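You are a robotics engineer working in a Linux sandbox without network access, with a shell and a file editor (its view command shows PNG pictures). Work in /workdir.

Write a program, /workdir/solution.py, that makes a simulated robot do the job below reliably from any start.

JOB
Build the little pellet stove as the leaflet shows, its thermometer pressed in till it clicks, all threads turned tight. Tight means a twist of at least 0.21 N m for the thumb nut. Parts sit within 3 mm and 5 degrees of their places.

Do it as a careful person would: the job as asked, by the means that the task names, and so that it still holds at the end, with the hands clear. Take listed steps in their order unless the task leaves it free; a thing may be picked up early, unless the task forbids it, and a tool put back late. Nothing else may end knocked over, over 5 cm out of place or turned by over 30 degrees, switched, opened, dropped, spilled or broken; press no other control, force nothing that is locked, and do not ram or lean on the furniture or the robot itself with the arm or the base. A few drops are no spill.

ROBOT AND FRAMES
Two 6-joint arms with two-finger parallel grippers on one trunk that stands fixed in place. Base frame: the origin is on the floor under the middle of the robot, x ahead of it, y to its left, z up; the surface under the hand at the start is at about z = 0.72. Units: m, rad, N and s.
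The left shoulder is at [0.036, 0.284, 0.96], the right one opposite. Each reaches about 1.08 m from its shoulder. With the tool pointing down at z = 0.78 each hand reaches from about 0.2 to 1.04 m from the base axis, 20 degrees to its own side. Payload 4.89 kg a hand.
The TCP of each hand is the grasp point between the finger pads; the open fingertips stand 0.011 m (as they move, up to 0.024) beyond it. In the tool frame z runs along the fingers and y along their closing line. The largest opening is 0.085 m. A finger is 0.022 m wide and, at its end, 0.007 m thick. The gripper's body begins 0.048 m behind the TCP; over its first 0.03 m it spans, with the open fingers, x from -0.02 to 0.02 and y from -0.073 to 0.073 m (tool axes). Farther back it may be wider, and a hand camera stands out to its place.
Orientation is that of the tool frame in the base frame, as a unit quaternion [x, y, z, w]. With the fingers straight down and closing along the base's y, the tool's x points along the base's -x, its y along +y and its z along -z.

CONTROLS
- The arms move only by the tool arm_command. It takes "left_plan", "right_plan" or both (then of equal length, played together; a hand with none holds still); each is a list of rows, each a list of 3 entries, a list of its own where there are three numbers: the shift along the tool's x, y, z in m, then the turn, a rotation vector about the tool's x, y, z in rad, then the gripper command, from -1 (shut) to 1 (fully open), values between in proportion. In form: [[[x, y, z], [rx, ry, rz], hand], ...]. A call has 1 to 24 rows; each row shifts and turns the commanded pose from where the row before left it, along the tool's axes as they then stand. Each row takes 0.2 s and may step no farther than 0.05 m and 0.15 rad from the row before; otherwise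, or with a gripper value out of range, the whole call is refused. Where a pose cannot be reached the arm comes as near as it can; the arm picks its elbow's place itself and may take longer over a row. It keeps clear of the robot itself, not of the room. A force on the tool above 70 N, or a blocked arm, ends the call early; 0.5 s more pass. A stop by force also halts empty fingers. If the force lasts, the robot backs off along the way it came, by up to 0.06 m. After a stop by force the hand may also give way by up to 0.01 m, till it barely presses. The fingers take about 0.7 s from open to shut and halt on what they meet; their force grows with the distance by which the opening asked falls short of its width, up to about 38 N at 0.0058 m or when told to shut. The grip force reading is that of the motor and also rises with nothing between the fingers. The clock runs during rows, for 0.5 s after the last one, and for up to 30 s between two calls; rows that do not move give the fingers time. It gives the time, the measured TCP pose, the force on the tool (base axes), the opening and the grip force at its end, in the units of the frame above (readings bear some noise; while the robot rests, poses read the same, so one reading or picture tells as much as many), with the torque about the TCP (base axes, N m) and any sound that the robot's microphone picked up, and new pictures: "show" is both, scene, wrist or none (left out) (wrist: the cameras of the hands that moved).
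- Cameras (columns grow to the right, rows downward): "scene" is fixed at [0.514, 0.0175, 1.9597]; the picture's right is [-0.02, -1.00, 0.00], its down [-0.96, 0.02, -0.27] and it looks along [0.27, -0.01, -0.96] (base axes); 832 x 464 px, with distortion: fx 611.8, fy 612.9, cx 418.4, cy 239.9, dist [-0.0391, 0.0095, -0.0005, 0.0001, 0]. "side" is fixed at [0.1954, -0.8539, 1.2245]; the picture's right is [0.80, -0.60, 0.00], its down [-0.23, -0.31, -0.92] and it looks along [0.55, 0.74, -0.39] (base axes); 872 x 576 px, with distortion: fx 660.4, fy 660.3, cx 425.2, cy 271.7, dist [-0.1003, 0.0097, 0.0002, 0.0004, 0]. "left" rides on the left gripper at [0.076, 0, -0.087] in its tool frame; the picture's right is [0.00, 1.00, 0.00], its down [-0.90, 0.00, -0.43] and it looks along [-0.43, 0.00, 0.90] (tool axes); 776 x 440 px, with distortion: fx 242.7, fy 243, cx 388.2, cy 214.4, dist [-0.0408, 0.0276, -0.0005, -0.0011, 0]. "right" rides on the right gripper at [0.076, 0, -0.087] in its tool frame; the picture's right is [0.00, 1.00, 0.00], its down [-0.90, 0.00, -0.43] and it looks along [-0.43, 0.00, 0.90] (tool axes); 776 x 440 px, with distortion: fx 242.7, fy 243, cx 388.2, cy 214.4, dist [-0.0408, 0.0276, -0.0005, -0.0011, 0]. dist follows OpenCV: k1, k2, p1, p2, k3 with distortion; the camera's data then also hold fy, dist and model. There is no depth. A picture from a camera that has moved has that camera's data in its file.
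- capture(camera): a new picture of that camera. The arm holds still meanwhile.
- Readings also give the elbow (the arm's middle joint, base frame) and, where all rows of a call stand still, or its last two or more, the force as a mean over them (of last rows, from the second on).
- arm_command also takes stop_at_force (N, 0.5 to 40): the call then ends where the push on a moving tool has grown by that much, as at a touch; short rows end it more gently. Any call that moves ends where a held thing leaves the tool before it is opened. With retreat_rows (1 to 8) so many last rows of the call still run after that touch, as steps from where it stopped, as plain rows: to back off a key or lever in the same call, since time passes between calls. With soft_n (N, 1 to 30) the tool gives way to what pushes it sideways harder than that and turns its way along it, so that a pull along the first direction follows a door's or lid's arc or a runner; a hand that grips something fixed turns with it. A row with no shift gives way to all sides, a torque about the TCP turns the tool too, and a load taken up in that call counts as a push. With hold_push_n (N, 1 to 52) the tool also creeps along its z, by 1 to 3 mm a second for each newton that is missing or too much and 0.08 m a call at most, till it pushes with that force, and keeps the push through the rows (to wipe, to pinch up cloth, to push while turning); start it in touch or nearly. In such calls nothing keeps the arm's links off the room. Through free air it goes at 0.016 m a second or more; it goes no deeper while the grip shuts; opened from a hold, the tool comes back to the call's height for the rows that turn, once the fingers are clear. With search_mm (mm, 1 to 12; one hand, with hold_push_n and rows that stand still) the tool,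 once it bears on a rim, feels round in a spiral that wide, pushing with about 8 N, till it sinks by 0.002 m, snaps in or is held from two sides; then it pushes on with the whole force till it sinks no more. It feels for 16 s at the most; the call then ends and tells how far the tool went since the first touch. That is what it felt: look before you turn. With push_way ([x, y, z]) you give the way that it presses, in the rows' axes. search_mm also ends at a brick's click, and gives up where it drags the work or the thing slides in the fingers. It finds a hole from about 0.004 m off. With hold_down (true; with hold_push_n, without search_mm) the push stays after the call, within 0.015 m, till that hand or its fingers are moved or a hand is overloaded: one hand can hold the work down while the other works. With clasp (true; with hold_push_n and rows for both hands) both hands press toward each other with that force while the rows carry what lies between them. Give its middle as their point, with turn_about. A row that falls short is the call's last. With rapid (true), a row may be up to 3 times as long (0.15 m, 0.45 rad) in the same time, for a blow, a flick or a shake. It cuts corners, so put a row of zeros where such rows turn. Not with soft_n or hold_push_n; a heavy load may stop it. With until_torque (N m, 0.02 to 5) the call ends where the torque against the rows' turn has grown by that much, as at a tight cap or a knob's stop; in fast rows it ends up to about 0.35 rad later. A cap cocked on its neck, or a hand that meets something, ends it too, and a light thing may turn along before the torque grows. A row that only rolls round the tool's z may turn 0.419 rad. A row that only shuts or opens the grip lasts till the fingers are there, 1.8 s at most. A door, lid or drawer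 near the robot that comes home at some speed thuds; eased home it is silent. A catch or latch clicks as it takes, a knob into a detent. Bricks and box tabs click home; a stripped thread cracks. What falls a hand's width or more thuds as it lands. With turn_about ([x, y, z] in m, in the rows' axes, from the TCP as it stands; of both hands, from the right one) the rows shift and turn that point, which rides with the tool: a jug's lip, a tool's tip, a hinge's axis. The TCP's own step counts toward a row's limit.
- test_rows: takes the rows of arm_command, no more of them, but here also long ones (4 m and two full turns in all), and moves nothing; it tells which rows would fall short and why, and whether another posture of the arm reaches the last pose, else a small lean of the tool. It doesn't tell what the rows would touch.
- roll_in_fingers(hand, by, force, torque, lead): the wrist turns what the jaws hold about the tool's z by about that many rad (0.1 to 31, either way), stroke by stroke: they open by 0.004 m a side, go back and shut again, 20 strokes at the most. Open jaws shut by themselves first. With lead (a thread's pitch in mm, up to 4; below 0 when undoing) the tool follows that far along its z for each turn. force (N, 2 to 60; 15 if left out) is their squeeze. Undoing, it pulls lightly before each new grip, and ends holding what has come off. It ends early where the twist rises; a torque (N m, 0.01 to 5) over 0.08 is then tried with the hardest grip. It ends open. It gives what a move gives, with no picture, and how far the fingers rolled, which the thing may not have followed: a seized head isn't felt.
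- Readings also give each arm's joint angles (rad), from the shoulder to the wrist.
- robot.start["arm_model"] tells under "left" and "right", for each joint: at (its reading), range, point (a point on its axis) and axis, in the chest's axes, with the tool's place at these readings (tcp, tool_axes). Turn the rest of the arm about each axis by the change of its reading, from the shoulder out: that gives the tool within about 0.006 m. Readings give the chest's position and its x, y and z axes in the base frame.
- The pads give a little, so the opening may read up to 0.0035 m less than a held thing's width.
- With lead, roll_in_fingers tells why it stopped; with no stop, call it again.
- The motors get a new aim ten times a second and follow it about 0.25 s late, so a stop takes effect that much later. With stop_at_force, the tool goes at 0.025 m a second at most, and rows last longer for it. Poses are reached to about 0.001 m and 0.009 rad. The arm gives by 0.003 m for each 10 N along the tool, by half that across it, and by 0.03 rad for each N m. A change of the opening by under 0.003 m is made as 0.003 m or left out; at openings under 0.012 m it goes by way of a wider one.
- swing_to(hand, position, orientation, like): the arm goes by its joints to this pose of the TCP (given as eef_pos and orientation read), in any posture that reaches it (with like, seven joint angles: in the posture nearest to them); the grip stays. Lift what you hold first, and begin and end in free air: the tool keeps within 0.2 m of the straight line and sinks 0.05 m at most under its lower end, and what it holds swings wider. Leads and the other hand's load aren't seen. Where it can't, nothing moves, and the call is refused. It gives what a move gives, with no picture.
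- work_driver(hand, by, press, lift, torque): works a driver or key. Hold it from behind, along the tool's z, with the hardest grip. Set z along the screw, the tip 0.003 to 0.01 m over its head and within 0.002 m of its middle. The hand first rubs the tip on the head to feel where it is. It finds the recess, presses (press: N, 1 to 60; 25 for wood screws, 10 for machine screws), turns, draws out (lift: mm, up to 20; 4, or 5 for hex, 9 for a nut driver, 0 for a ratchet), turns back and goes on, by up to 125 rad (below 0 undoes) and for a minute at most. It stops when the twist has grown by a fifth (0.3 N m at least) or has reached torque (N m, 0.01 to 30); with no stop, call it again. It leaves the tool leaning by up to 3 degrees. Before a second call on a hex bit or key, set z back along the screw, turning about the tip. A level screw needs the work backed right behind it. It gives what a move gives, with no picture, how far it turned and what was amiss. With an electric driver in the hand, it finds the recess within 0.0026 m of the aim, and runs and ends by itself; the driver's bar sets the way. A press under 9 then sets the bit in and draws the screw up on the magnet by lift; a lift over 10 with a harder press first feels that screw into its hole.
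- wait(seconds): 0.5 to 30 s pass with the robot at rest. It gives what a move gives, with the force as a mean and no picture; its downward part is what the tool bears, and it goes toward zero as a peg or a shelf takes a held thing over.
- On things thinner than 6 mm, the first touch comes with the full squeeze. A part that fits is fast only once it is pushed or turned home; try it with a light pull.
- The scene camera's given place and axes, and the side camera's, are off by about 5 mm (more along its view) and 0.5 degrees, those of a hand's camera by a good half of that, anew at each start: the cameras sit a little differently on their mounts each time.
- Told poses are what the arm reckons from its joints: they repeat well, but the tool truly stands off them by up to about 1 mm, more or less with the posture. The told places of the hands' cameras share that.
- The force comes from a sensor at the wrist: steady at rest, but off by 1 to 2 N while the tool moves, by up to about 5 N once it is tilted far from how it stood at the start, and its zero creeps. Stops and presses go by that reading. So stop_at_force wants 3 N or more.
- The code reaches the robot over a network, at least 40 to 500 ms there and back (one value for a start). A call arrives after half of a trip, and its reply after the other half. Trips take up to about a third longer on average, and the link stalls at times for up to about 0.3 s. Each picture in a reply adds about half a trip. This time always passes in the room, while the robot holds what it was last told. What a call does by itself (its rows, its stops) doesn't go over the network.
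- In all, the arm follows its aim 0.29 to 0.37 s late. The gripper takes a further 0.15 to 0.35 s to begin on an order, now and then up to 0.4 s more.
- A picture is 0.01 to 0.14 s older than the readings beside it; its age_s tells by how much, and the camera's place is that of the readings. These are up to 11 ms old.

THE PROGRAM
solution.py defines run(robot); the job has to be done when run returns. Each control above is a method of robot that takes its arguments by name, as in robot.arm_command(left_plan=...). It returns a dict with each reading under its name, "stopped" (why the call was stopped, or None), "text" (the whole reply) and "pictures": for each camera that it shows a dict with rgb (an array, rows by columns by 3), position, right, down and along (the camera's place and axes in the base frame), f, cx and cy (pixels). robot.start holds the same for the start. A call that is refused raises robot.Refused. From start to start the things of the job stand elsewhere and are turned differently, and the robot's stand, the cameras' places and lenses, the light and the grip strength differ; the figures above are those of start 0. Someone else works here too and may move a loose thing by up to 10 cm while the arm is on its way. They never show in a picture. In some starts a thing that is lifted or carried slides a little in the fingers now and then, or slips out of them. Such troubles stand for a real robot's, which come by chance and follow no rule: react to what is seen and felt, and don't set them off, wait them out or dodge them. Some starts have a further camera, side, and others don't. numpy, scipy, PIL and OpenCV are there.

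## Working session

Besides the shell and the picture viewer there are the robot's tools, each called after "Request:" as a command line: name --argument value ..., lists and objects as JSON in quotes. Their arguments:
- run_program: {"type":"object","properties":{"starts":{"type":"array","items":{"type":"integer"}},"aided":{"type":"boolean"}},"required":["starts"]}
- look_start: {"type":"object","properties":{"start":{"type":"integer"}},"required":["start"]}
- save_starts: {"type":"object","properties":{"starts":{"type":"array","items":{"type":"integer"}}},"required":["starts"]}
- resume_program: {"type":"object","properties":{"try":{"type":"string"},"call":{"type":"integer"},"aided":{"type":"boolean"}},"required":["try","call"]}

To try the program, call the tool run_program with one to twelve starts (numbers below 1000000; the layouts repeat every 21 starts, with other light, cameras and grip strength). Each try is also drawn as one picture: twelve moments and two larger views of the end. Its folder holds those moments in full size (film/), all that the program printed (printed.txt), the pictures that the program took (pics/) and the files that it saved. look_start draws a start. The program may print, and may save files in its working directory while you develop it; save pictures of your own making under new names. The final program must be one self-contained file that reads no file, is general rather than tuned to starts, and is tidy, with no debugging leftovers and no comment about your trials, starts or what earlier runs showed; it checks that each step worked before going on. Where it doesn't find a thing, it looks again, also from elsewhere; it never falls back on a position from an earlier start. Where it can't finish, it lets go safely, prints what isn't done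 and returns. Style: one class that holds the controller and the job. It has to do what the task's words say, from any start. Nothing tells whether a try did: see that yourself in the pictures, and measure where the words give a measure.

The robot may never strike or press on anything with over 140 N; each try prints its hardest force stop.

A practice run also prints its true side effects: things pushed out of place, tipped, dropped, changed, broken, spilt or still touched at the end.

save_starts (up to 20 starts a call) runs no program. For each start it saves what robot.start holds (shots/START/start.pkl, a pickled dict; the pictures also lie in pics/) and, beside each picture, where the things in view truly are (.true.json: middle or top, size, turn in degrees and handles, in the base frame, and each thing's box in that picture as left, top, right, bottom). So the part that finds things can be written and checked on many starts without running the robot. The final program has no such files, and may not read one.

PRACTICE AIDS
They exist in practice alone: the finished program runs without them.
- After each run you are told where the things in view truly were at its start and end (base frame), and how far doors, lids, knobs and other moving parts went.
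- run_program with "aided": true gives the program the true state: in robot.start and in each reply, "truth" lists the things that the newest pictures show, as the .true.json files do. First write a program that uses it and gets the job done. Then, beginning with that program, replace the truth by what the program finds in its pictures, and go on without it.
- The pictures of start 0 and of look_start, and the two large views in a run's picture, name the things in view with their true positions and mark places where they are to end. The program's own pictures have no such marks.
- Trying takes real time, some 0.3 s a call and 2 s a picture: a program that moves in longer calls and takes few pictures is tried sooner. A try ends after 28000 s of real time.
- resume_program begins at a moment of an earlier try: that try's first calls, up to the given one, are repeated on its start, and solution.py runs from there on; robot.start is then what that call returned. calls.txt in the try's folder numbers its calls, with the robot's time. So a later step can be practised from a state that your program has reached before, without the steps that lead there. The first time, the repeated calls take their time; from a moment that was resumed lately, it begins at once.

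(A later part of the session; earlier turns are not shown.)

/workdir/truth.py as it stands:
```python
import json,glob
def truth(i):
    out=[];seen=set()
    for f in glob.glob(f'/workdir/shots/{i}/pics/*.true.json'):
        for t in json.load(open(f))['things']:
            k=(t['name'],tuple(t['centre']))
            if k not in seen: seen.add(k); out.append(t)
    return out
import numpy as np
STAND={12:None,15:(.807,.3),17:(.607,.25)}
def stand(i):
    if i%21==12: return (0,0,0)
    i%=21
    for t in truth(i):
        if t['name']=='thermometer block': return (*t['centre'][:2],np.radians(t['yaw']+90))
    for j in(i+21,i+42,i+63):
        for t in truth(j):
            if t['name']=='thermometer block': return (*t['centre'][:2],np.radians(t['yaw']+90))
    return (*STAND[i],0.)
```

```bash
cd /workdir; cat src/g_seat.py src/z_dev.py; cat build.py; cat tmp/z1.py tmp/z2.py tmp/z3.py
```

```text
    # ------------------------------------------------------------ the steps

    def host_of(self, step):
        """What the step's part goes on: the stove as far as it is built, or the thermometer's stand."""
        return self.named('stand')[0] if step.on == 'stand' else self.base

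    def seat_of(self, step):
        return self.host_of(step).pose @ step.place

    def over_seat(self, step, height):
        """The tool's pose that has the load this high over its seat."""
        return self.seat_of(step) @ frame(Z * height) @ self.turn @ inverse(self.in_hand)

    def misfit(self, step, pose):
        """How far a pose is from the step's seat: the shift and the angle."""
        seat = self.seat_of(step)
        angle = (np.arccos(min(1.0, pose[:3, 2] @ seat[:3, 2])) if step.name in ROUND
                 else min(angle_between(pose, each) for each in self.alike(step.name, seat)))
        return carry(inverse(seat), pose[:3, 3]), angle

    def goals_of(self, step):
        """The poses in which the step's part may be let go. On the hood, the thermometer's dial is to face the front."""
        seat = shifted(self.seat_of(step), Z * step.drop)
        return [seat] if (step.name, step.on) == ('thermometer', 'hood') else self.alike(step.name, seat)

    def measure(self, step, views):
        """Brings the host's pose up to date by the very part that the step's part sits on. Tells how well that shows."""
        host = self.host_of(step)
        shape, pose = SHAPES[step.on], host.pose @ PLACES[step.on]
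        others = self.scenery(host) + [(SHAPES[s.name], self.seat_of(s)) for s in self.done if s.name != step.on]
        if max(visible_edges(view, shape, pose, others).part for view in views) < 0.1:
            return 1.0
        found, share = fit(views, shape, pose, (0.001, 0.001, 0, 0, 0, 0.005 * (step.on not in ROUND)), others)
        LOG('  parent', step.on, round(share, 2), POSE(inverse(pose) @ found)) #D
        if share > 0.35:
            host.pose = found @ inverse(PLACES[step.on])
        return share

    def fetch(self, step):
        """Takes a part for the step, by way of a handier spot if need be. One that has dropped into its seat is left there."""
        def errand(pose):
            return FALLEN_FRONT if step.name == 'front' and has_fallen(pose) else step

        def make_plan(thing):
            if has_fallen(thing.pose) and step.on != 'stand' and step.name not in PLATE_PLACES:
                return None
            return self.plan(thing, self.goals_of(errand(thing.pose)), most_lean=step.most_lean, above=step.above)

        def effort(thing):
            if not thing.known or thing.pose[2, 3] > TABLE + 0.02 or has_fallen(thing.pose):
                return -9
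            plan = make_plan(thing)
            return plan.grasp.cost + 3 * lean_of(plan.grasp.pose) - plan.opening if plan else 9

        def is_handy(pose):
            most_lean = 0.9 if has_fallen(pose) and step.name in ('front', 'thermometer') else 0.55 * (step.name == 'guard')
            return self.plan(thing, self.goals_of(errand(pose)), pose, most_lean, step.above)

        loose = self.named(step.name)
        thing = min(loose, key=effort) if len(loose) > 1 else loose[0]
        for _ in range(6):
            if not thing.known:
                self.search(thing)
                shift, angle = self.misfit(step, thing.pose)
                if step.name != 'nut' and size(shift[:2]) < 0.003 and shift[2] < step.short - step.drop + 0.003 and angle < 0.07:
                    return thing
            if step.name in BULKY and (plan := make_plan(thing)):
                self.measure(step, [self.find_base([plan.hand])])
            if plan := self.take(thing, partial(make_plan, thing)):
                self.errand = errand(thing.pose)
                self.turn = step.lean @ frame(turn=Z * yaw_of(inverse(self.seat_of(step)) @ plan.goal))
                self.lift(LIFT if on_table(thing.shape, thing.pose) or has_fallen(thing.pose) else step.above)
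                return thing
            (self.park if step.on == 'stand' else self.make_handy)(thing, is_handy)
        raise RuntimeError(f'the {step.name} can not be brought to its place')

    def height_over(self, step):
        return self.misfit(step, self.load.pose)[0][2]

    def lower(self, step, force):
        """Lowers the load till it is in place or bears with this force."""
        beyond = -step.drop if step.drop else 0.003 + 0.0003 * force - step.short
        self.move(shifted(self.tool, -Z * (self.height_over(step) + beyond)), 0.0015, stop_at_force=force)
        LOG('  lowered', 'F', self.force, 'M', self.moment, self.misfit(step, self.load.pose)[0] * 1e3) #D

    def push_down(self, force, **options):
        self.stand(hold_push_n=force, push_way=(-Z @ self.tool[:3, :3]).tolist(), **options)

    def approach(self, step):
        """Carries the load over its seat, following the host if it has been moved."""
        for _ in range(3):
            seat = self.seat_of(step)
            self.travel(self.over_seat(step, step.above))
            view = self.look()
            self.check_hold(view)
            if step.name in BULKY or (self.measure(step, [view]) > 0.2 and apart(seat, self.seat_of(step)) < 0.003):
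                return
            if not self.find_near(self.host_of(step), view):
                break
        raise RuntimeError(f'the {step.on} does not show where it should be')

    def feel(self):
        """Gives a function that tells how force and moment have changed from what they are now, at rest."""
        self.nudge()
        force, moment = self.force, self.moment
        return lambda: (self.force - force, self.moment - moment)

    def probe(self, step, level):
        """Feels the load down to this height, a millimetre at a time. Where it touches, it tries a little to one side."""
        untried = [np.array((x, y, 0)) for x, y in product(range(-3, 4), repeat=2) if 0 < np.hypot(x, y) <= 3]
        here, change = np.zeros(3), self.feel()
        while untried and self.height_over(step) > level:
            self.nudge(-Z * MM)
            force, moment = change()
            LOG('    probe', here, self.misfit(step, self.load.pose)[0] * 1e3, force, np.cross(Z, moment)) #D
            if force[2] > 1.5 or size(moment) > 0.1:
                away = np.cross(moment, Z) / max(0.1, size(moment))
                away *= -1 if force @ away < -0.6 - force[2] / 2 else 1
                there = untried.pop(np.argmin([size(o) + 0.5 * size(o - here) - (o - here) @ away for o in untried]))
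                self.nudge(Z * 2 * MM, (there - here) * MM)
                here = there

    def rub_in(self, step):
        """Lets the load bear lightly and rubs it to and fro, lane by lane, till it has sunk past its rims."""
        along, aside = self.seat_of(step)[:3, :2].T * MM
        change = self.feel()
        for lane in (0, 0, 1, -2, 3, -4, 5, -6, 3):
            while change()[0][2] < 2.5:
                if self.height_over(step) < step.narrows:
                    return
                self.nudge(-Z * MM)
                LOG('    probe', np.array([0, lane, 0]), self.misfit(step, self.load.pose)[0] * 1e3, change()[0], np.cross(Z, change()[1])) #D
            self.nudge(aside * lane, *[along] * 3, *[-along] * 6, *[along] * 3)
            LOG('  rubbed', lane, self.misfit(step, self.load.pose)[0] * 1e3, *change()) #D

    def set_snug(self, step):
        """Slides the load over to the side that it is to rest against."""
        way, change = self.seat_of(step)[:3, :3] @ step.snug, self.feel()
        for _ in range(4):
            self.nudge(way * MM)
            LOG('    snug', self.misfit(step, self.load.pose)[0] * 1e3, *change()) #D
            if change()[1] @ np.cross(Z, way) > 0.07:
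                break

    def insert(self, step):
        """Brings the load to its seat by sight and into it by feel."""
        for _ in range(3):
            self.move(self.over_seat(step, step.depth + 0.008), 0.005, stop_at_force=6)
            view = self.look()
            self.check_hold(view)
            if step.name not in BULKY:
                self.measure(step, [view])
            self.settle(self.over_seat(step, step.depth + 0.003) @ self.in_hand)
            if step.name == 'hood':
                self.probe(step, step.depth - 0.0035)
                self.rub_in(step)
            elif step.name not in ROUND:
                self.probe(step, step.narrows)
            if step.snug.any() and self.height_over(step) < step.depth - 0.002:
                self.move(shifted(self.tool, Z * min(0, step.short + 0.002 - self.height_over(step))), 0.0015, stop_at_force=4)
                self.set_snug(step)
            for force in (4, step.push):
                self.lower(step, force)
                if step.name in ROUND and self.height_over(step) > max(step.depth - 0.003, step.short + 0.002):
                    self.push_down(step.push, search_mm=3)
                    LOG('  searched', 'F', self.force, self.misfit(step, self.load.pose)[0] * 1e3) #D
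                if self.height_over(step) < step.short + 0.002:
                    break
            self.check_hold(self.look())
            shift, angle = self.misfit(step, self.load.pose)
            LOG('  before release', shift * 1e3, round(np.degrees(angle), 1)) #D
            if size(shift[:2]) < 0.0045 and shift[2] < step.short + (0.002 if step.drop else 0.003) and angle < 0.07:
                return
            self.move(shifted(self.tool, Z * (step.depth + 0.008 - shift[2])), 0.003)
        raise RuntimeError(f'the {step.name} does not go into its place')

    def screw_down(self, step):
        """Turns the nut down its stud till it is tight."""
        nut, self.load = self.load, None
        for _ in range(5):
            self.note(self.robot.roll_in_fingers(hand=self.hand, by=31, force=15, torque=NUT_TORQUE, lead=NUT_PITCH))
            nut.pose = self.tool @ self.in_hand
            LOG('  rolled', self.reply['fingers rolled'], self.misfit(step, nut.pose)[0] * 1e3) #D
            height, tight = self.misfit(step, nut.pose)[0][2], 'rose to the torque' in self.reply['text']
            if tight or height < -0.004:
                break
        self.release(self.held_width + RELEASE)
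        self.back_off()
        if not tight or abs(height) > 0.004:
            raise RuntimeError('the nut does not come tight on the hood')
        nut.pose = self.seat_of(step)

    def click_home(self, step, thermometer):
        """Presses the thermometer in with the shut fingertips, ever harder, till it clicks."""
        dial = carry(self.seat_of(step), Z * thermometer.shape.high[2])
        tips = [(hand, frame(dial + Z * 0.025, Z * heading) @ frame(turn=Y * lean) @ DOWN @ frame(Z * -fingertip(0.0)))
                for lean in (0, 0.15, 0.3) for hand in self.hands_for(dial) for heading in np.arange(12) * np.pi / 6]
        hand, pose = next(((hand, pose) for hand, pose in tips if (arm := posture(hand, pose)) and arm.strain < 0.12
                           and self.clearance(hand, [pose], 0.0) > 0.01), (None, None))
        if hand is None:
            raise RuntimeError('no hand gets over the thermometer')
        self.use(hand)
        self.set_fingers(0.0)
        self.travel(pose)
        self.move(shifted(pose, Z * -0.025), 0.0015, stop_at_force=4)
        clicked = False
        for force in (15, 25, 35, 44, 52):
            self.push_down(force, rows=8)
            height = carry(self.tool, Z * fingertip(0.0))[2] - dial[2]
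            LOG('  pressed', force, round(height * 1e3, 1), self.force, [l for l in self.reply['text'].splitlines() if 'heard' in l]) #D
            clicked = any(sound in self.reply['text'] for sound in ('snap', 'click')) or height < 0.001
            if clicked:
                break
        self.move(shifted(self.tool, Z * 0.03), 0.005)
        self.back_off()
        self.set_fingers(WIDEST)
        if not clicked:
            raise RuntimeError('the thermometer does not click home')
        thermometer.pose = self.seat_of(step)

    def check_seat(self, thing, step):
        """Looks from two sides whether the part sits in its place. If so, it counts as part of the stove from now on."""
        views = [self.look()]
        views += self.look_across(self.tool)
        self.measure(step, views)
        seat, others, turns = self.seat_of(step), self.scenery(thing), step.name not in ROUND
        start = min(self.alike(step.name, seat), key=partial(angle_between, thing.pose))
        sway = 0.04 if step.name in PLATE_PLACES else 0.002
        _, in_place = fit(views, thing.shape, start, (0.0007, 0.0007, 0.0003, 0.002, sway, 0.005 * turns), others, (4, 2, 1.5))
        pose, share = fit(views, thing.shape, start, (0.004, 0.004, 0.005, 0.08, 0.08, 0.04 * turns), others, (14, 8, 4, 2.5, 1.5))
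        shift, angle = self.misfit(step, pose)
        LOG('  seat', step.name, round(in_place, 2), round(share, 2), shift * 1e3, round(np.degrees(angle), 1), TRUE(step.name, pose)) #D
        astray = share > in_place + 0.1 and (size(shift[:2]) > 0.0035 or shift[2] > 0.003)
        if astray or max(in_place, share) < 0.35:
            thing.pose, thing.known = pose, share > 0.4
            raise RuntimeError(f'the {step.name} does not sit right')
        self.things = [t for t in self.things if t is not thing]
        self.done.append(step)
        self.base.shape = model(self.base.shape.solids + [moved(s, step.place[:3, 3]) for s in thing.shape.solids], 5)

    def bring(self, step):
        """Puts a part where the step says, and gives it."""
        thing = self.load or self.fetch(step)
        if not self.load:
            return thing
        step = self.errand
        self.approach(step)
        self.insert(step)
        if step.name == 'nut':
            self.screw_down(step)
        else:
            self.release(self.held_width + RELEASE)
            thing.pose = shifted(thing.pose, Z * -step.drop)
            self.back_off()
        return thing

    def stow(self, thermometer):
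        """Puts the thermometer into its stand, since it would topple on the bare table."""
        if size(self.misfit(STOW_THERMOMETER, thermometer.pose)[0]) < 0.005:
            raise RuntimeError('the thermometer is out of reach in its stand')
        self.persist(self.bring, STOW_THERMOMETER)
        thermometer.known = self.find_near(thermometer, self.look())

    def install(self, step):
        thing = self.bring(step)
        if step.name == 'thermometer':
            self.click_home(step, thing)
        self.check_seat(thing, step)

    # ------------------------------------------------------------ the whole job

    def recover(self, step=None):
        """Gets the hand clear after a setback and sets down its load, unless that can't stand and its step is to be tried again."""
        thing = self.load
        if not thing:
            self.set_fingers(max(self.width, self.opening[self.hand]))
        elif thing is self.base:
            self.release(self.held_width + 0.02)
            self.back_off()
        else:
            self.lift()
            if not (step and self.errand and step.on == self.errand.on and thing.name in ('thermometer', *PLATE_PLACES)):
                spots = (spot for rest in STAGES[thing.name] for spot in islice(self.free_spots(thing, rest, [self.hand]), 300))
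                poses = (pose for spot in spots for pose in self.alike(thing.name, spot)
                         if tilt_of(pose @ inverse(self.in_hand) @ DOWN) < STEEPEST
                         and self.clearance(self.hand, [pose @ inverse(self.in_hand)], self.width + 0.012, without=[thing]) > 0.001)
                goal = next(poses, None)
                if goal is None:
                    raise RuntimeError(f'there is no room to set the {thing.name} down')
                self.put_down(goal)

    def persist(self, action, *arguments):
        """Tries an action up to five times, and gets clear after each setback."""
        for attempts_left in range(4, -1, -1):
            try:
                if attempts_left < 4:
                    self.recover(*arguments)
                return action(*arguments)
            except (RuntimeError, self.robot.Refused) as setback:
                LOG('SETBACK', setback); SAVE(self, 'setback') #D
                if not attempts_left:
                    raise
                print(f'{setback}; trying again')

    def work(self):
        try:
            self.persist(self.survey)
            SAVE(self, 'survey') #D
            self.persist(self.draw_near)
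            SAVE(self, 'near') #D
            for step in STEPS[len(self.done):]:
                self.persist(self.install, step)
                SAVE(self, f'step {len(self.done) - 1} {step.name}') #D
            self.persist(self.push_back)
            LOG('tilts', [(t['name'], t['tilt']) for t in DEV.truth if t['tilt']]) #D
            print('The stove is built.')
        except (RuntimeError, self.robot.Refused) as failure:
            left = [step.name for step in STEPS[len(self.done):]] or ['pushing the stove back']
            print(f'Stopped because {failure}. Not done: {", ".join(left)}.')
        for action in (self.recover, self.rest):
            try:
                action()
            except (RuntimeError, self.robot.Refused) as failure:
                print(f'While getting clear: {failure}.')


def run(robot):
    StoveBuilder(robot).work()


import pickle, time, os, json
np.set_printoptions(precision=3, suppress=True, linewidth=200)
DEV = Record(robot=None, calls=0, truth=[], t0=time.time(), log=None)
NAMES = {'fire brick': 'brick', 'flame guard': 'guard', 'stove front': 'front', 'fire grate': 'grate', 'stove hood': 'hood', 'chimney pipe': 'chimney', 'rain cowl': 'cowl', 'pellet hopper': 'hopper', 'hopper lid': 'lid', 'thumb nut': 'nut', 'stove thermometer': 'thermometer', 'thermometer block': 'stand'}
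def LOG(*a):
    if DEV.log is None: DEV.log = open('log.txt', 'a', buffering=1)
    print(f'[{DEV.calls}]', *a, file=DEV.log)
def POSE(p):
    return '-' if p is None else '(%.1f %.1f %.1f | %.2f %.2f %.2f)' % (*(p[:3, 3] * 1e3), *np.degrees(turn_of(p)))
def TRUE(name, pose):
    c = [t for t in DEV.truth if NAMES.get(t['name']) == name]
    if not c or pose is None: return ''
    sh = SHAPES[name]; mid = carry(pose, (sh.low + sh.high) / 2 + Z * 0.005 * (name == 'cowl'))
    t = min(c, key=lambda t: size(mid - t['centre']))
    return 'err %s tilt %s yaw %s' % (((mid - t['centre']) * 1e3).round(1), t['tilt'], t['yaw'])
class Counting:
    def __init__(s, r): s.r = r; s.Refused = r.Refused; s.start = r.start; DEV.truth = r.start.get('truth', [])
    def __getattr__(s, n):
        f = getattr(s.r, n)
        def g(**k):
            DEV.calls += 1; out = f(**k); DEV.truth = out.get('truth') or DEV.truth
            if n != 'capture' and (out.get('stopped') or 'sound' in out.get('text', '').lower() or n != 'arm_command'):
                LOG('   *', n, {a: b for a, b in k.items() if 'plan' not in a}, out.get('stopped'), [l for l in out['text'].splitlines() if not l.startswith(('left_', 'right_', 'chest', 'time'))][:4])
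            return out
        return g
def SNAP(b, camera, view):
    os.makedirs('snaps', exist_ok=True); name = f'snaps/{DEV.calls:04d}'
    cv2.imwrite(name + '.png', (view.image - 12)[..., ::-1].clip(0, 255).astype('u1'))
    pickle.dump(dict(view={k: v for k, v in vars(view).items() if k not in ('image', 'hands')}, camera=camera, hand=b.hand, tools=b.tools, width=b.width, done=len(b.done), in_hand=b.in_hand,
                     things=[(t.name, t.pose, t.known, t is b.load) for t in b.things], truth=DEV.truth, table=b.table), open(name + '.pkl', 'wb'))
def SAVE(b, tag):
    d = {k: v for k, v in b.__dict__.items() if k not in ('robot', 'reply', 'survey', 'draw_near')}
    pickle.dump((DEV.calls, d), open(f'state_{DEV.calls}.pkl', 'wb')); LOG('== checkpoint', tag, 't', b.reply['time'], 'real', round(time.time() - DEV.t0))
def LOAD(robot, path, cls=None):
    b = (cls or StoveBuilder)(Counting(robot)); DEV.calls, d = pickle.load(open(path, 'rb')); b.__dict__.update(d); b.note(robot.start)
    for t in b.things: t.shape = SHAPES[t.name]; t.taken_at = getattr(t, 'taken_at', t.pose)
    if b.home is not None: b.survey = lambda: None
    if b.done: b.draw_near = lambda: None
    b.done = STEPS[:len(b.done)]
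    if b.base: b.base.shape = model(BASE + [moved(s, st.place[:3, 3]) for st in b.done for s in SHAPES[st.name].solids], 5)
    return b
import sys,glob,re
src=''.join(open(f).read() for f in sorted(glob.glob('/workdir/src/[a-y]*.py')))
if sys.argv[1:]==['final']:
    out=''.join(l for l in src.splitlines(True) if not l.rstrip().endswith('#D'))
else:
    out=src+open('/workdir/src/z_dev.py').read()+'\n'+(open(sys.argv[1]).read() if sys.argv[1:] else '')
open('/workdir/solution.py','w').write(out); compile(out,'solution.py','exec'); print(len(out.splitlines()),'lines')
def run(robot):
    StoveBuilder(Counting(robot)).work()
class Clumsy(StoveBuilder):
    fuse = None; chance = .5; only = None
    def lift(self, *a):
        key = (len(self.done), self.load.name); self.dropped = getattr(self, 'dropped', set()); self.rng = getattr(self, 'rng', None) or np.random.default_rng(int(abs(self.middle[1]) * 1e6) + int(self.base.pose[0, 3] * 1e6))
        self.fuse = None
        if key not in self.dropped and (self.only is None or self.load.name in self.only):
            self.dropped.add(key)
            if self.rng.random() < (self.chance * .5 if self.load.name == 'brick' else self.chance): self.fuse = int(self.rng.integers(12, 36))
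        return StoveBuilder.lift(self, *a)
    def play(self, rows, **options):
        if self.load and self.fuse is not None and not options.get('hold_push_n'):
            if self.fuse < len(rows):
                k, self.fuse = self.fuse, None; wide = min(1, 2 * (self.held_width + .014) / WIDEST - 1); lost, self.load = self.load, None
                rows = rows[:k] + [[r[0], r[1], wide] for r in (rows[k:k + 3] + [[STILL, STILL, 0]] * 3)[:4]]
                StoveBuilder.play(self, rows); lost.pose = self.tool @ self.in_hand; lost.known = False
                LOG('INJECTED', lost.name, POSE(lost.pose), 'height', round((lowest(lost.shape, lost.pose) - TABLE) * 1e3))
                self.opening[self.hand] = self.width
                raise RuntimeError(f'the {lost.name} slipped out of the fingers')
            self.fuse -= len(rows)
        return StoveBuilder.play(self, rows, **options)
def run(robot):
    Clumsy(Counting(robot)).work()
def TILT(b, tag):
    b.stand(1, show='wrist'); t = [t for t in DEV.truth if t['name'] == 'flame guard'][0]
    LOG('TILT', tag, t['tilt'], (carry(inverse(b.base.pose), t['centre']) * 1e3).round(1), 'F', b.force, 't', b.reply['time']); return t['tilt']
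class Exp(StoveBuilder):
    def release(self, opening):
        guard = self.load and self.load.name == 'guard'
        if guard: TILT(self, 'held')
        StoveBuilder.release(self, opening)
        if guard: TILT(self, 'released'); self.note(self.robot.wait(seconds=5)); TILT(self, 'waited')
    def set_guard(self, step):
        self.persist(self.bring, step); return TILT(self, 'backed off')
    def push(self, length, step):
        tips = frame((-0.147, 0, 0.0235), Y * -0.6) @ DOWN @ frame((0.011, 0, -fingertip(0.0)))
        start = self.base.pose @ frame(X * -0.015) @ tips
        self.use([h for h in self.hands_for(start[:3, 3]) if self.clearance(h, [start], 0.0) > 0.004][0])
        self.set_fingers(0.0); self.travel(start @ frame(Z * -0.04)); self.move(start, 0.005, stop_at_force=8)
        way = self.base.pose[:3, 0]; before = self.base.pose
        self.move(shifted(start, way * 0.012), 0.003)
        for k in range(2):
            self.move(shifted(self.tool, way * (length / 2 + 0.005)), step); TILT(self, f'pushing {step}')
        self.base.pose = ground_of(self.tool @ inverse(tips))
        self.move(shifted(self.tool, -0.02 * way), 0.005); self.back_off()
        g = self.named('guard')[0]; g.known = False
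        self.find_base(); g.known = True; g.pose = self.seat_of(STEPS[4])
        LOG('moved', POSE(inverse(before) @ self.base.pose)); return TILT(self, f'pushed {step}')
    def work(self):
        self.persist(self.survey); self.persist(self.draw_near); SAVE(self, 'near')
        upright = seat('guard', (60.15, 0, 30), 14)
        tilt = self.set_guard(upright)
        for step in (0.0003, 0.001, 0.002, 0.005):
            for _ in range(2):
                if tilt > 3: tilt = self.set_guard(STEPS[4])
            SAVE(self, 'set')
            tilt = self.push(0.025, step)
def run(robot):
    Exp(Counting(robot)).work()
```

```bash
cd /workdir; cat src/c_vision.py
```

```text
# ---------------------------------------------------------------- pictures

def camera_pose(view):
    """Where the camera stood: its told place with the correction found for its mount."""
    return view.told @ view.mount.fix


def project(view, points):
    """The pixels of points that are given in the camera's frame."""
    x, y = (points[:, :2] / np.maximum(points[:, 2:], 1e-3)).T
    k1, k2, p1, p2, k3 = view.dist
    r2 = np.minimum(x * x + y * y, view.widest)
    gain = 1 + r2 * (k1 + r2 * (k2 + r2 * k3))
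    return np.c_[x * gain + 2 * p1 * x * y + p2 * (r2 + 2 * x * x),
                 y * gain + 2 * p2 * x * y + p1 * (r2 + 2 * y * y)] * view.focal + view.centre


def make_view(picture, mount, hands):
    """A picture with its camera's data, and the hands (model, pose) that may hide things in it."""
    u, _, vt = np.linalg.svd(np.array([picture['right'], picture['down'], picture['along']], float).T)
    told = frame(picture['position'])
    told[:3, :3] = u @ vt
    image = cv2.GaussianBlur(np.asarray(picture['rgb'], np.float32), (0, 0), 0.7)
    focal = np.array([picture['f'], picture.get('fy', picture['f'])])
    centre = np.array([picture['cx'], picture['cy']])
    return Record(image=image + 12, told=told, mount=mount, hands=hands, focal=focal, centre=centre, grey=None,
                  dist=np.array(picture.get('dist', np.zeros(5)), float), widest=1.2 * np.sum((centre / focal) ** 2))


def sample(image, pixels):
    """The picture's values at these pixels, an array of any shape by two."""
    listed = pixels.reshape(len(pixels), -1, 2).astype(np.float32)
    values = cv2.remap(image, listed, None, cv2.INTER_LINEAR, borderMode=cv2.BORDER_REPLICATE)
    return values.reshape(*pixels.shape[:-1], -1)


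def shades(view, points):
    """The logarithms of the picture's colours at these points (base frame), an array of any shape by three."""
    pixels = project(view, carry(inverse(camera_pose(view)), points.reshape(-1, 3)))
    return np.log(sample(view.image, pixels.reshape(*points.shape[:-1], 2)))


def commonest(shade):
    """The middle of the densest cluster among these shades."""
    spots = np.c_[shade[:, [0, 2]] - shade[:, 1:2], shade.mean(1) / 5]
    near = size(spots[:, None] - spots[None]) < 0.045
    return np.median(shade[near[near.sum(1).argmax()]], 0)


def likeness(view, shade, paint, upward):
    """How much these shades look like a paint (0 to 1) on a face whose normal points so far upward."""
    paint = np.where((paint == SHEET) & (upward > 0.5), STEEL, paint)
    red, green, blue = np.moveaxis(shade - view.grey, -1, 0)
    colour = np.stack([red - green, blue - green, (red + green + blue) / 3 + 0.35 * (upward < 0.5)], -1)
    return np.exp(-0.5 * np.mean(((colour - COLOURS[paint, :3]) / COLOURS[paint, 3:]) ** 2, -1))


def in_sight(view, points, others=(), border=4):
    """Which points (base frame) lie in the picture, hidden neither by a hand nor by the other things."""
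    camera = camera_pose(view)
    local = carry(inverse(camera), points)
    pixels = project(view, local)
    rows, columns = view.image.shape[:2]
    seen = (local[:, 2] > 0.03) & np.all((pixels > border) & (pixels < (columns - border, rows - border)), 1)
    for shape, pose in (*view.hands, *others):
        if seen.any():
            eye = carry(inverse(pose), camera[:3, 3])
            rays = carry(inverse(pose), points[seen]) - eye
            seen[seen] = trace(shape, eye, unit(rays))[0] > size(rays) - 0.002
    return seen


def facing_edges(shape, pose, eye):
    """The model's edge points that show from the eye, with their tangents and the directions across them.

    Each also has the sign of the contrast expected across it (0: unknown), a weight that is low for bare steel, which
    mirrors what is round it, and tells whether the paint changes there.
    """
    eye = carry(inverse(pose), eye)
    points, tangents = outline_points(shape, eye)
    reach = size(points - eye)
    across = np.cross(unit(points - eye), tangents)
    slant = size(across)
    across = unit(across)
    (d0, n0, p0), (d1, n1, p1) = (trace(shape, eye, unit(points + across * side - eye)) for side in (-2e-4, 2e-4))
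    nearer = np.minimum(d0, d1)
    bold = (p0 != p1) | np.isinf(d0 + d1)
    shows = bold | (abs(d0.clip(0, 9) - d1.clip(0, 9)) > 0.004) | (np.sum(n0 * n1, 1) < 0.9)
    keep = (nearer - reach < 0.003) & (reach - nearer < 0.0045) & (slant > 0.25) & shows
    tones = [np.where(np.isfinite(d), TONES[p] + 0.5 * (n @ pose[2, :3] - 1), 0.0)
             for d, n, p in ((d0, n0, p0), (d1, n1, p1))]
    contrast = np.nan_to_num(tones[1] - tones[0])
    weight = np.where(((p0 == STEEL) | np.isinf(d0)) & ((p1 == STEEL) | np.isinf(d1)), 0.3, 1.0)
    return [values[keep] for values in (points, tangents, across, np.sign(contrast) * (abs(contrast) > 0.3), weight, bold)]


def facing_surface(shape, pose, eye, count=400):
    """Points spread over the side of the model that shows from the eye, with their paints and how they face up."""
    eye = carry(inverse(pose), eye)
    rays = unit(np.random.default_rng(0).uniform(shape.low, shape.high, (count, 3)) - eye)
    depths, normals, paints = trace(shape, eye, rays)
    hit = np.isfinite(depths)
    return eye + rays[hit] * depths[hit, None], paints[hit], normals[hit] @ pose[2, :3]


def visible_edges(view, shape, pose, others=()):
    """Those facing edges that lie in the view and that nothing hides."""
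    *facing, _ = facing_edges(shape, pose, camera_pose(view)[:3, 3])
    seen = in_sight(view, carry(pose, facing[0]), others)
    points, tangents, across, sign, weight = (values[seen] for values in facing)
    return Record(view=view, points=points, tangents=tangents, across=across, sign=sign, weight=weight,
                  part=seen.sum() / max(1, len(seen)))


def edge_pixels(edges, pose, camera=None):
    """Where the edge points fall in their view, and the unit normals of the edges there."""
    local = inverse(camera_pose(edges.view) if camera is None else camera) @ pose
    pixels, ahead, aside = (project(edges.view, carry(local, edges.points + 1e-4 * way))
                            for way in (0, edges.tangents, edges.across))
    normals = unit(ahead - pixels)[:, ::-1] * (1, -1)
    return pixels, normals * np.sign(np.sum(normals * (aside - pixels), 1))[:, None]


def edge_profiles(edges, pixels, normals, reach):
    """How strongly the picture shows the expected edge at each half pixel along each normal."""
    steps = np.arange(-reach - 1, reach + 1.1, 0.5)
    lines = pixels[:, None] + steps[:, None] * normals[:, None]
    along = normals[:, None, ::-1] * (1, -1)
    values = sum(sample(edges.view.image, lines + k * along) for k in (-1.5, 0, 1.5)) / 3
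    level = cv2.blur(values, (21, 1), borderType=cv2.BORDER_REFLECT)
    slope = (values[:, 2:] - values[:, :-2]) / level[:, 1:-1]
    grey = slope.mean(2)
    colour = (size(slope - grey[..., None]) - 0.012).clip(0)
    grey = np.where(edges.sign[:, None] == 0, abs(grey), (grey * edges.sign[:, None]).clip(0))
    return steps[1:-1], np.hypot(grey, colour)


def match_edges(edges, pose, reach):
    """For each edge point the pixel of the best edge near it, its normal, how clear it is (0 to 1) and the profile."""
    pixels, normals = edge_pixels(edges, pose)
    steps, strength = edge_profiles(edges, pixels, normals, reach)
    before, middle, after = strength[:, :-2], strength[:, 1:-1], strength[:, 2:]
    clear = np.where((middle >= before) & (middle > after), middle ** 2 / (middle ** 2 + FAINT ** 2), 0)
    best = np.argmax(clear * middle ** 0.25 * np.exp(-0.7 * (steps[1:-1] / reach) ** 2), 1)
    before, middle, after, clear = (v[np.arange(len(best)), best] for v in (before, middle, after, clear))
    offset = steps[1:-1][best] + (0.25 * (before - after) / np.minimum(before - 2 * middle + after, -1e-9)).clip(-1, 1)
    return pixels + normals * offset[:, None], normals, clear, strength


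def best_jump(strength, slopes, spread, reach):
    """The step that brings most edge points onto edges, found by breeding ever finer trial steps from the best ones."""
    widths = np.linalg.cholesky(np.linalg.inv(slopes.T @ slopes / len(slopes) * (3 / reach) ** 2 + np.diag(spread ** -2.0)))
    random = np.random.default_rng(0)
    few = random.permutation(len(slopes))[:400]
    merit, slopes = (strength / (strength + 4 * FAINT))[few], slopes[few]
    trials = np.zeros((1, len(spread)))
    for count, scale, keep in ((2000, 1.5, 40), (1000, 0.6, 25), (700, 0.35, 12), (400, 0.2, 1)):
        changes = random.normal(size=(count, len(spread))) * random.uniform(0, scale, (count, 1)) @ widths.T
        trials = np.vstack([trials, np.resize(trials, changes.shape) + changes])
        places = np.rint(2 * (trials @ slopes.T + reach)).astype(int).clip(0, merit.shape[1] - 1)
        scores = merit[np.arange(len(few)), places].mean(1) - 0.003 * np.sum((trials / spread) ** 2, 1)
        trials = trials[np.argsort(-scores)[:keep]]
    return trials[0]


def fit(views, shape, pose, slack, others=(), reaches=(5, 2.5, 1.5), calibrate=False, pivot=None):
    """Moves the model till its edges lie on those of the pictures.

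    slack is how far it may shift and turn along the axes of pivot (left out: level axes at its own origin). With
    calibrate the cameras' mounts are corrected too. Gives the pose and the share of the edge points that were found.
    """
    pivot = frame(pose[:3, 3], Z * yaw_of(pose)) if pivot is None else pivot
    mounts = list({id(v.mount): v.mount for v in views}.values()) if calibrate else []
    spread = np.concatenate([slack] + [m.slack for m in mounts])
    free = np.flatnonzero(spread)
    start, state, share = inverse(pivot) @ pose, np.zeros(len(spread)), 0.0
    for k, mount in enumerate(mounts, 1):
        state[6 * k:6 * k + 6] = *mount.fix[:3, 3], *turn_of(mount.fix)

    def apply(values):
        for k, mount in enumerate(mounts, 1):
            mount.fix = frame(*values[6 * k:6 * k + 6].reshape(2, 3))
        return pivot @ frame(values[:3], values[3:6]) @ start

    def misses(values):
        moved = apply(values)
        return np.concatenate([np.sum((project(e.view, carry(inverse(camera_pose(e.view)) @ moved, e.points))
                                       - found) * normals, 1) for e, (found, normals, *_) in zip(all_edges, matches)])

    for reach in reaches:
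        all_edges = [e for e in (visible_edges(v, shape, pose, others) for v in views) if len(e.points) > 5]
        if not all_edges:
            return pose, 0.0
        matches = [match_edges(e, pose, reach) for e in all_edges]
        weight = np.concatenate([e.weight for e in all_edges])
        clear = np.concatenate([m[2] for m in matches]) * weight / weight.mean()
        miss = misses(state)
        slopes = np.array([(misses(state + 1e-5 * np.eye(len(state))[k]) - miss) / 1e-5 for k in free]).T
        step, trust = np.zeros(len(free)), min(1.0, 40 * len(matches) / len(miss))
        if reach > 3.5:
            step = best_jump(np.vstack([m[3] for m in matches]), slopes, spread[free], reach)
        else:
            for _ in range(6):
                weights = trust * clear / (1 + ((miss + slopes @ step) / (0.35 * reach)) ** 2) ** 2
                step = -np.linalg.solve((slopes.T * weights) @ slopes + np.diag(spread[free] ** -2.0),
                                        (slopes.T * weights) @ miss + state[free] / spread[free] ** 2)
        state[free] += step
        pose = apply(state)
        share = float(np.mean(clear * (abs(miss + slopes @ step) < 1.0)))
    return pose, share


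def colour_match(views, shape, pose, others=()):
    """How well the model's paints agree with the pictures (0 to 1)."""
    likes = [[]]
    for view in views:
        points, paints, upward = facing_surface(shape, pose, camera_pose(view)[:3, 3])
        points = carry(pose, points)
        likes.append(likeness(view, shades(view, points), paints, upward)[in_sight(view, points, others)])
    likes = np.concatenate(likes)
    return likes.sum() / max(1, len(likes))


def read_needle(view, pose):
    """The thermometer's pose, turned about its stem so that it has the needle where the picture shows it."""
    angles = np.radians(np.arange(360))
    spokes = np.insert(direction(angles).T[:, None] * np.linspace(0.004, 0.01, 7)[:, None], 2, 0.037, 2)
    shade = shades(view, carry(pose, spokes))
    redness = (0.5 * shade[..., 0] - shade[..., 1]).mean(1)
    redness = sum(np.roll(redness, k) * (7 - abs(k)) for k in range(-6, 7)) / 49
    if redness.max() - np.median(redness) < 0.04:
        return pose
    return pose @ frame(turn=Z * (angles[redness.argmax()] - NEEDLE))


def propose(view, shape, rest, angles, area, half):
    """Poses of a model that lies on the table as rest says, turned by one of the angles: the likeliest first.

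    The search covers half[0] by half[1] to either side of the pose area. The picture is laid flat at the heights of
    the model's points, and each of them votes with the edge or the colour that it finds there.
    """
    radius = size(carry(rest, shape.points)[:, :2]).max()
    cell = max(0.0025, radius / 30)
    rim = int(radius / cell) + 2
    xs, ys = (np.arange(-int(h / cell) - rim, int(h / cell) + rim + 1) * cell for h in half)
    ground = carry(area, np.stack(np.meshgrid(xs, ys, 0.0, indexing='ij'), -1)[:, :, 0])
    inner = ground[rim:-rim, rim:-rim]
    eye = camera_pose(view)[:3, 3]

    @cache
    def layer(level):
        points = ground + Z * level
        coarse = in_sight(view, points[::4, ::4].reshape(-1, 3)).reshape(points[::4, ::4].shape[:2])
        shade = shades(view, points)
        slopes = [cv2.Sobel(shade, cv2.CV_32F, dx, 1 - dx) / 8 for dx in (0, 1)]
        return shade, slopes, coarse.repeat(4, 0).repeat(4, 1)[:len(xs), :len(ys)]

    @cache
    def edge_cue(level, sector):
        _, (along_x, along_y), seen = layer(level)
        cos, sin = np.cos(sector * np.pi / 12), np.sin(sector * np.pi / 12)
        strength = (size(along_y * cos - along_x * sin) - 1.5 * size(along_x * cos + along_y * sin)).clip(0)
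        return np.where(seen, strength / (strength + 0.06), 0.15).astype(np.float32)

    @cache
    def paint_cue(level, paint, upward):
        shade, _, seen = layer(level)
        return np.where(seen, likeness(view, shade, paint, upward), 0.3).astype(np.float32)

    def votes(points, cue, *keys):
        total = np.zeros(inner.shape[:2], np.float32)
        chosen = np.linspace(0, len(points) - 1, min(60, len(points))).astype(int)
        for k in chosen:
            row, column = np.rint(points[k, :2] / cell).astype(int) + rim
            level = round(points[k, 2] / 2 / cell) * 2 * cell
            total += cue(level, *(key[k] for key in keys))[row:row + len(total), column:column + total.shape[1]]
        return total / max(1, len(chosen))

    scores = []
    for angle in angles:
        lying = frame(turn=Z * angle) @ rest
        points, tangents, *_, bold = facing_edges(shape, area @ lying, eye)
        tangents = tangents @ lying[:3, :3].T
        level = bold & (abs(tangents[:, 2]) < 0.4)
        sectors = np.rint(np.arctan2(tangents[level, 1], tangents[level, 0]) * 12 / np.pi).astype(int) % 12
        surface, paints, upward = facing_surface(shape, area @ lying, eye)
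        scores.append(votes(carry(lying, points[level]), edge_cue, sectors)
                      * votes(carry(lying, surface), paint_cue, paints, upward > 0.5))
    best, turns = np.max(scores, 0), np.argmax(scores, 0)
    while best.max() > 0.1:
        row, column = np.unravel_index(best.argmax(), best.shape)
        yield area @ frame((xs[row + rim], ys[column + rim], 0), Z * angles[turns[row, column]]) @ rest
        best[size(inner - inner[row, column]) < 0.02] = 0
```

```bash
cd /workdir; cat tmp/off.py tmp/t10.py tmp/t11.py; cat lg.sh; nproc; free -g | head -2; ls runs | tail -40
```

```text
import sys,glob,pickle,time; sys.path.insert(0,'/workdir')
exec(''.join(open(f).read() for f in sorted(glob.glob('/workdir/src/[a-y]*.py')))+open('/workdir/src/z_dev.py').read())
from truth import *
def LOG(*a): pass
def tpose(t):
    k=NAMES[t['name']]; sh=SHAPES[k]; P=flat(*t['centre'][:2],np.radians(t['yaw']+90),t['centre'][2])@frame(turn=Y*-np.radians(t['tilt']))
    mid=(sh.low+sh.high)/2
    if k=='cowl': mid=np.array([0,0,.0225])
    return k,P@frame(-mid)
def world(i):
    b=StoveBuilder(Record(start=pickle.load(open(f'/workdir/shots/{i}/start.pkl','rb'))))
    s=stand(i)
    if i%21==12: home=flat(.58,-.6,np.radians(-46))
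    else: home=flat(*s)@frame((.1265,-.17,0))
    b.base=b.add('base',home); b.base.seated=True; b.table=b.home=home
    b.add('stand',home@frame((-.1265,.17,0)))
    T={}
    for j in (i,i+21,i+42,i+63):
        for t in truth(j):
            if t['name'] in NAMES and NAMES[t['name']]!='stand' and not any(n==t['name'] and size(np.subtract(c,t['centre']))<.012 for n,c in T): T[t['name'],tuple(t['centre'])]=t
    for t in T.values():
        k,P=tpose(t); b.add(k,P if k in PLATE_PLACES else ground_of(P))
    if b.named('guard'): b.add('rack',ground_of(b.named('guard')[0].pose@inverse(PLATE_PLACES['guard'])))
    for hand in SIDES:
        poses = (b.rest_pose(hand, heading * SIDES[hand]) for heading in np.arange(-0.3, -1.2, -0.15))
        b.rests[hand] = next((p for p in poses if b.clearance(hand, [p], WIDEST) > 0.035), b.rests[hand])
    return b
def state(run,n):
    b=StoveBuilder(Record(start=pickle.load(open('/workdir/shots/0/start.pkl','rb'))))
    c,d=pickle.load(open(f'/workdir/runs/{run}/state_{n}.pkl','rb')); b.__dict__.update(d)
    for t in b.things: t.shape=SHAPES[t.name]; t.taken_at=t.pose
    b.done=STEPS[:len(b.done)]
    b.base.shape = model(BASE + [moved(s, st.place[:3, 3]) for st in b.done for s in SHAPES[st.name].solids], 5)
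    return b
def snap(run,n):
    d=pickle.load(open(f'/workdir/runs/{run}/snaps/{n:04d}.pkl','rb'))
    b=StoveBuilder(Record(start=pickle.load(open('/workdir/shots/0/start.pkl','rb'))))
    b.hand,b.tools,b.width,b.in_hand,b.table=d['hand'],d['tools'],d['width'],d['in_hand'],d['table']; b.done=STEPS[:d['done']]
    for name,pose,known,held in d['things']:
        t=b.add(name,pose); t.known=known
        if held: b.load=t
        if name=='base': b.base=t; t.shape=model(BASE + [moved(s, st.place[:3, 3]) for st in b.done for s in SHAPES[st.name].solids], 5)
    v=Record(**d['view']); v.image=cv2.imread(f'/workdir/runs/{run}/snaps/{n:04d}.png')[...,::-1].astype('f4')+12.5
    v.hands=[(gripper(round(min(WIDEST,b.width),3)),b.tools[h]) for h in ([b.hand] if d['camera'] in SIDES else SIDES)]
    b.mounts[d['camera']]=v.mount; DEV.truth=d['truth']
    return b,v
exec(open('/workdir/tmp/off.py').read())
def minlean(b,step,base,hand):
    best=None
    for goal in ([base@step.place] if step.name=='thermometer' else b.alike(step.name,base@step.place)[::1 if step.name not in ROUND else 24]):
        for g in sorted(grasps(step.name,False),key=lambda g:lean_of(g.held)):
            l=np.degrees(lean_of(g.held))
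            if best is not None and l>=best: break
            if all((a:=posture(hand,shifted(goal@g.held,Z*h))) and a.elbow>0.3 for h in (0,step.above)): best=l
    return '--' if best is None else '%2d'%round(best)
print('      base        ',' '.join('%-5s'%s.name[:5] for s in STEPS[4:]))
for i in range(21):
    b=world(i); home=b.base.pose
    for d in (0,.044):
        base=home@frame(X*-d)
        print('%2d'%i,(base[:2,3]*1e3).round(),round(np.degrees(yaw_of(base))),'\t',' '.join(minlean(b,s,base,'left')+'/'+minlean(b,s,base,'right') for s in STEPS[4:]), 'rack', [round(bearing(h,b.named('guard')[0].pose[:3,3])[1],2) for h in SIDES] if d and b.named('guard') else '')
import glob,re,collections
st=collections.defaultdict(list)
for f in sorted(glob.glob('/workdir/runs/0[23][3-90]_start*/log.txt')):
    if int(f.split('/')[-2][:3])<23 : continue
    n=0; ins=0; run=f.split('/')[-2]
    for l in open(f):
        if 'probe' in l and '[0. 0. 0.]' not in l: n+=1
        if 'before release' in l: ins+=1
        m=re.search(r'  seat (\w+) ',l)
        if m: st[m.group(1)].append(f'{ins}/{n}'); n=ins=0
for k,v in st.items(): print(k,' '.join(v))
#!/bin/bash
# lg.sh RUN [from-call] [to-call]; V=1 verbose
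awk -v f=${2:-0} -v t=${3:-99999} '{n=substr($1,2)+0; if (n>=f && n<=t) print}' runs/$1/log.txt | { if [ -z "$V" ]; then grep -vE "    probe|    snug|last look|  width|miss |\* arm_command \{'stop_at_force': (4|10|18|25)\}|\* arm_command \{'hold_push|\* roll_in"; else cat; fi; } | sed -e "s/the force on the tool changed by as much as was asked.*/force/" -e 's/ | -\?0.00 -\?0.00 / | /g' -e 's/ tilt 0//' -e 's/; the commanded.*//' | cut -c1-${W:-170}
2
               total        used        free      shared  buff/cache   available
Mem:               3           0           3           0           0           3
015_start17
016_start0
017_start2
017_start38
017_start59
017_start7
018_start38
019_start38
020_start38
021_start38
022_start80
022_start84
022_start86
022_start91
023_start101
023_start105
023_start107
023_start112
023_start113
023_start117
024_start117
025_start133
025_start134
025_start137
025_start139
025_start141
025_start145
026_start139
027_start137
028_start137
029_start137
030_start14
030_start16
030_start18
030_start20
030_start24
030_start26
031_start29
031_start40
031_start47
```

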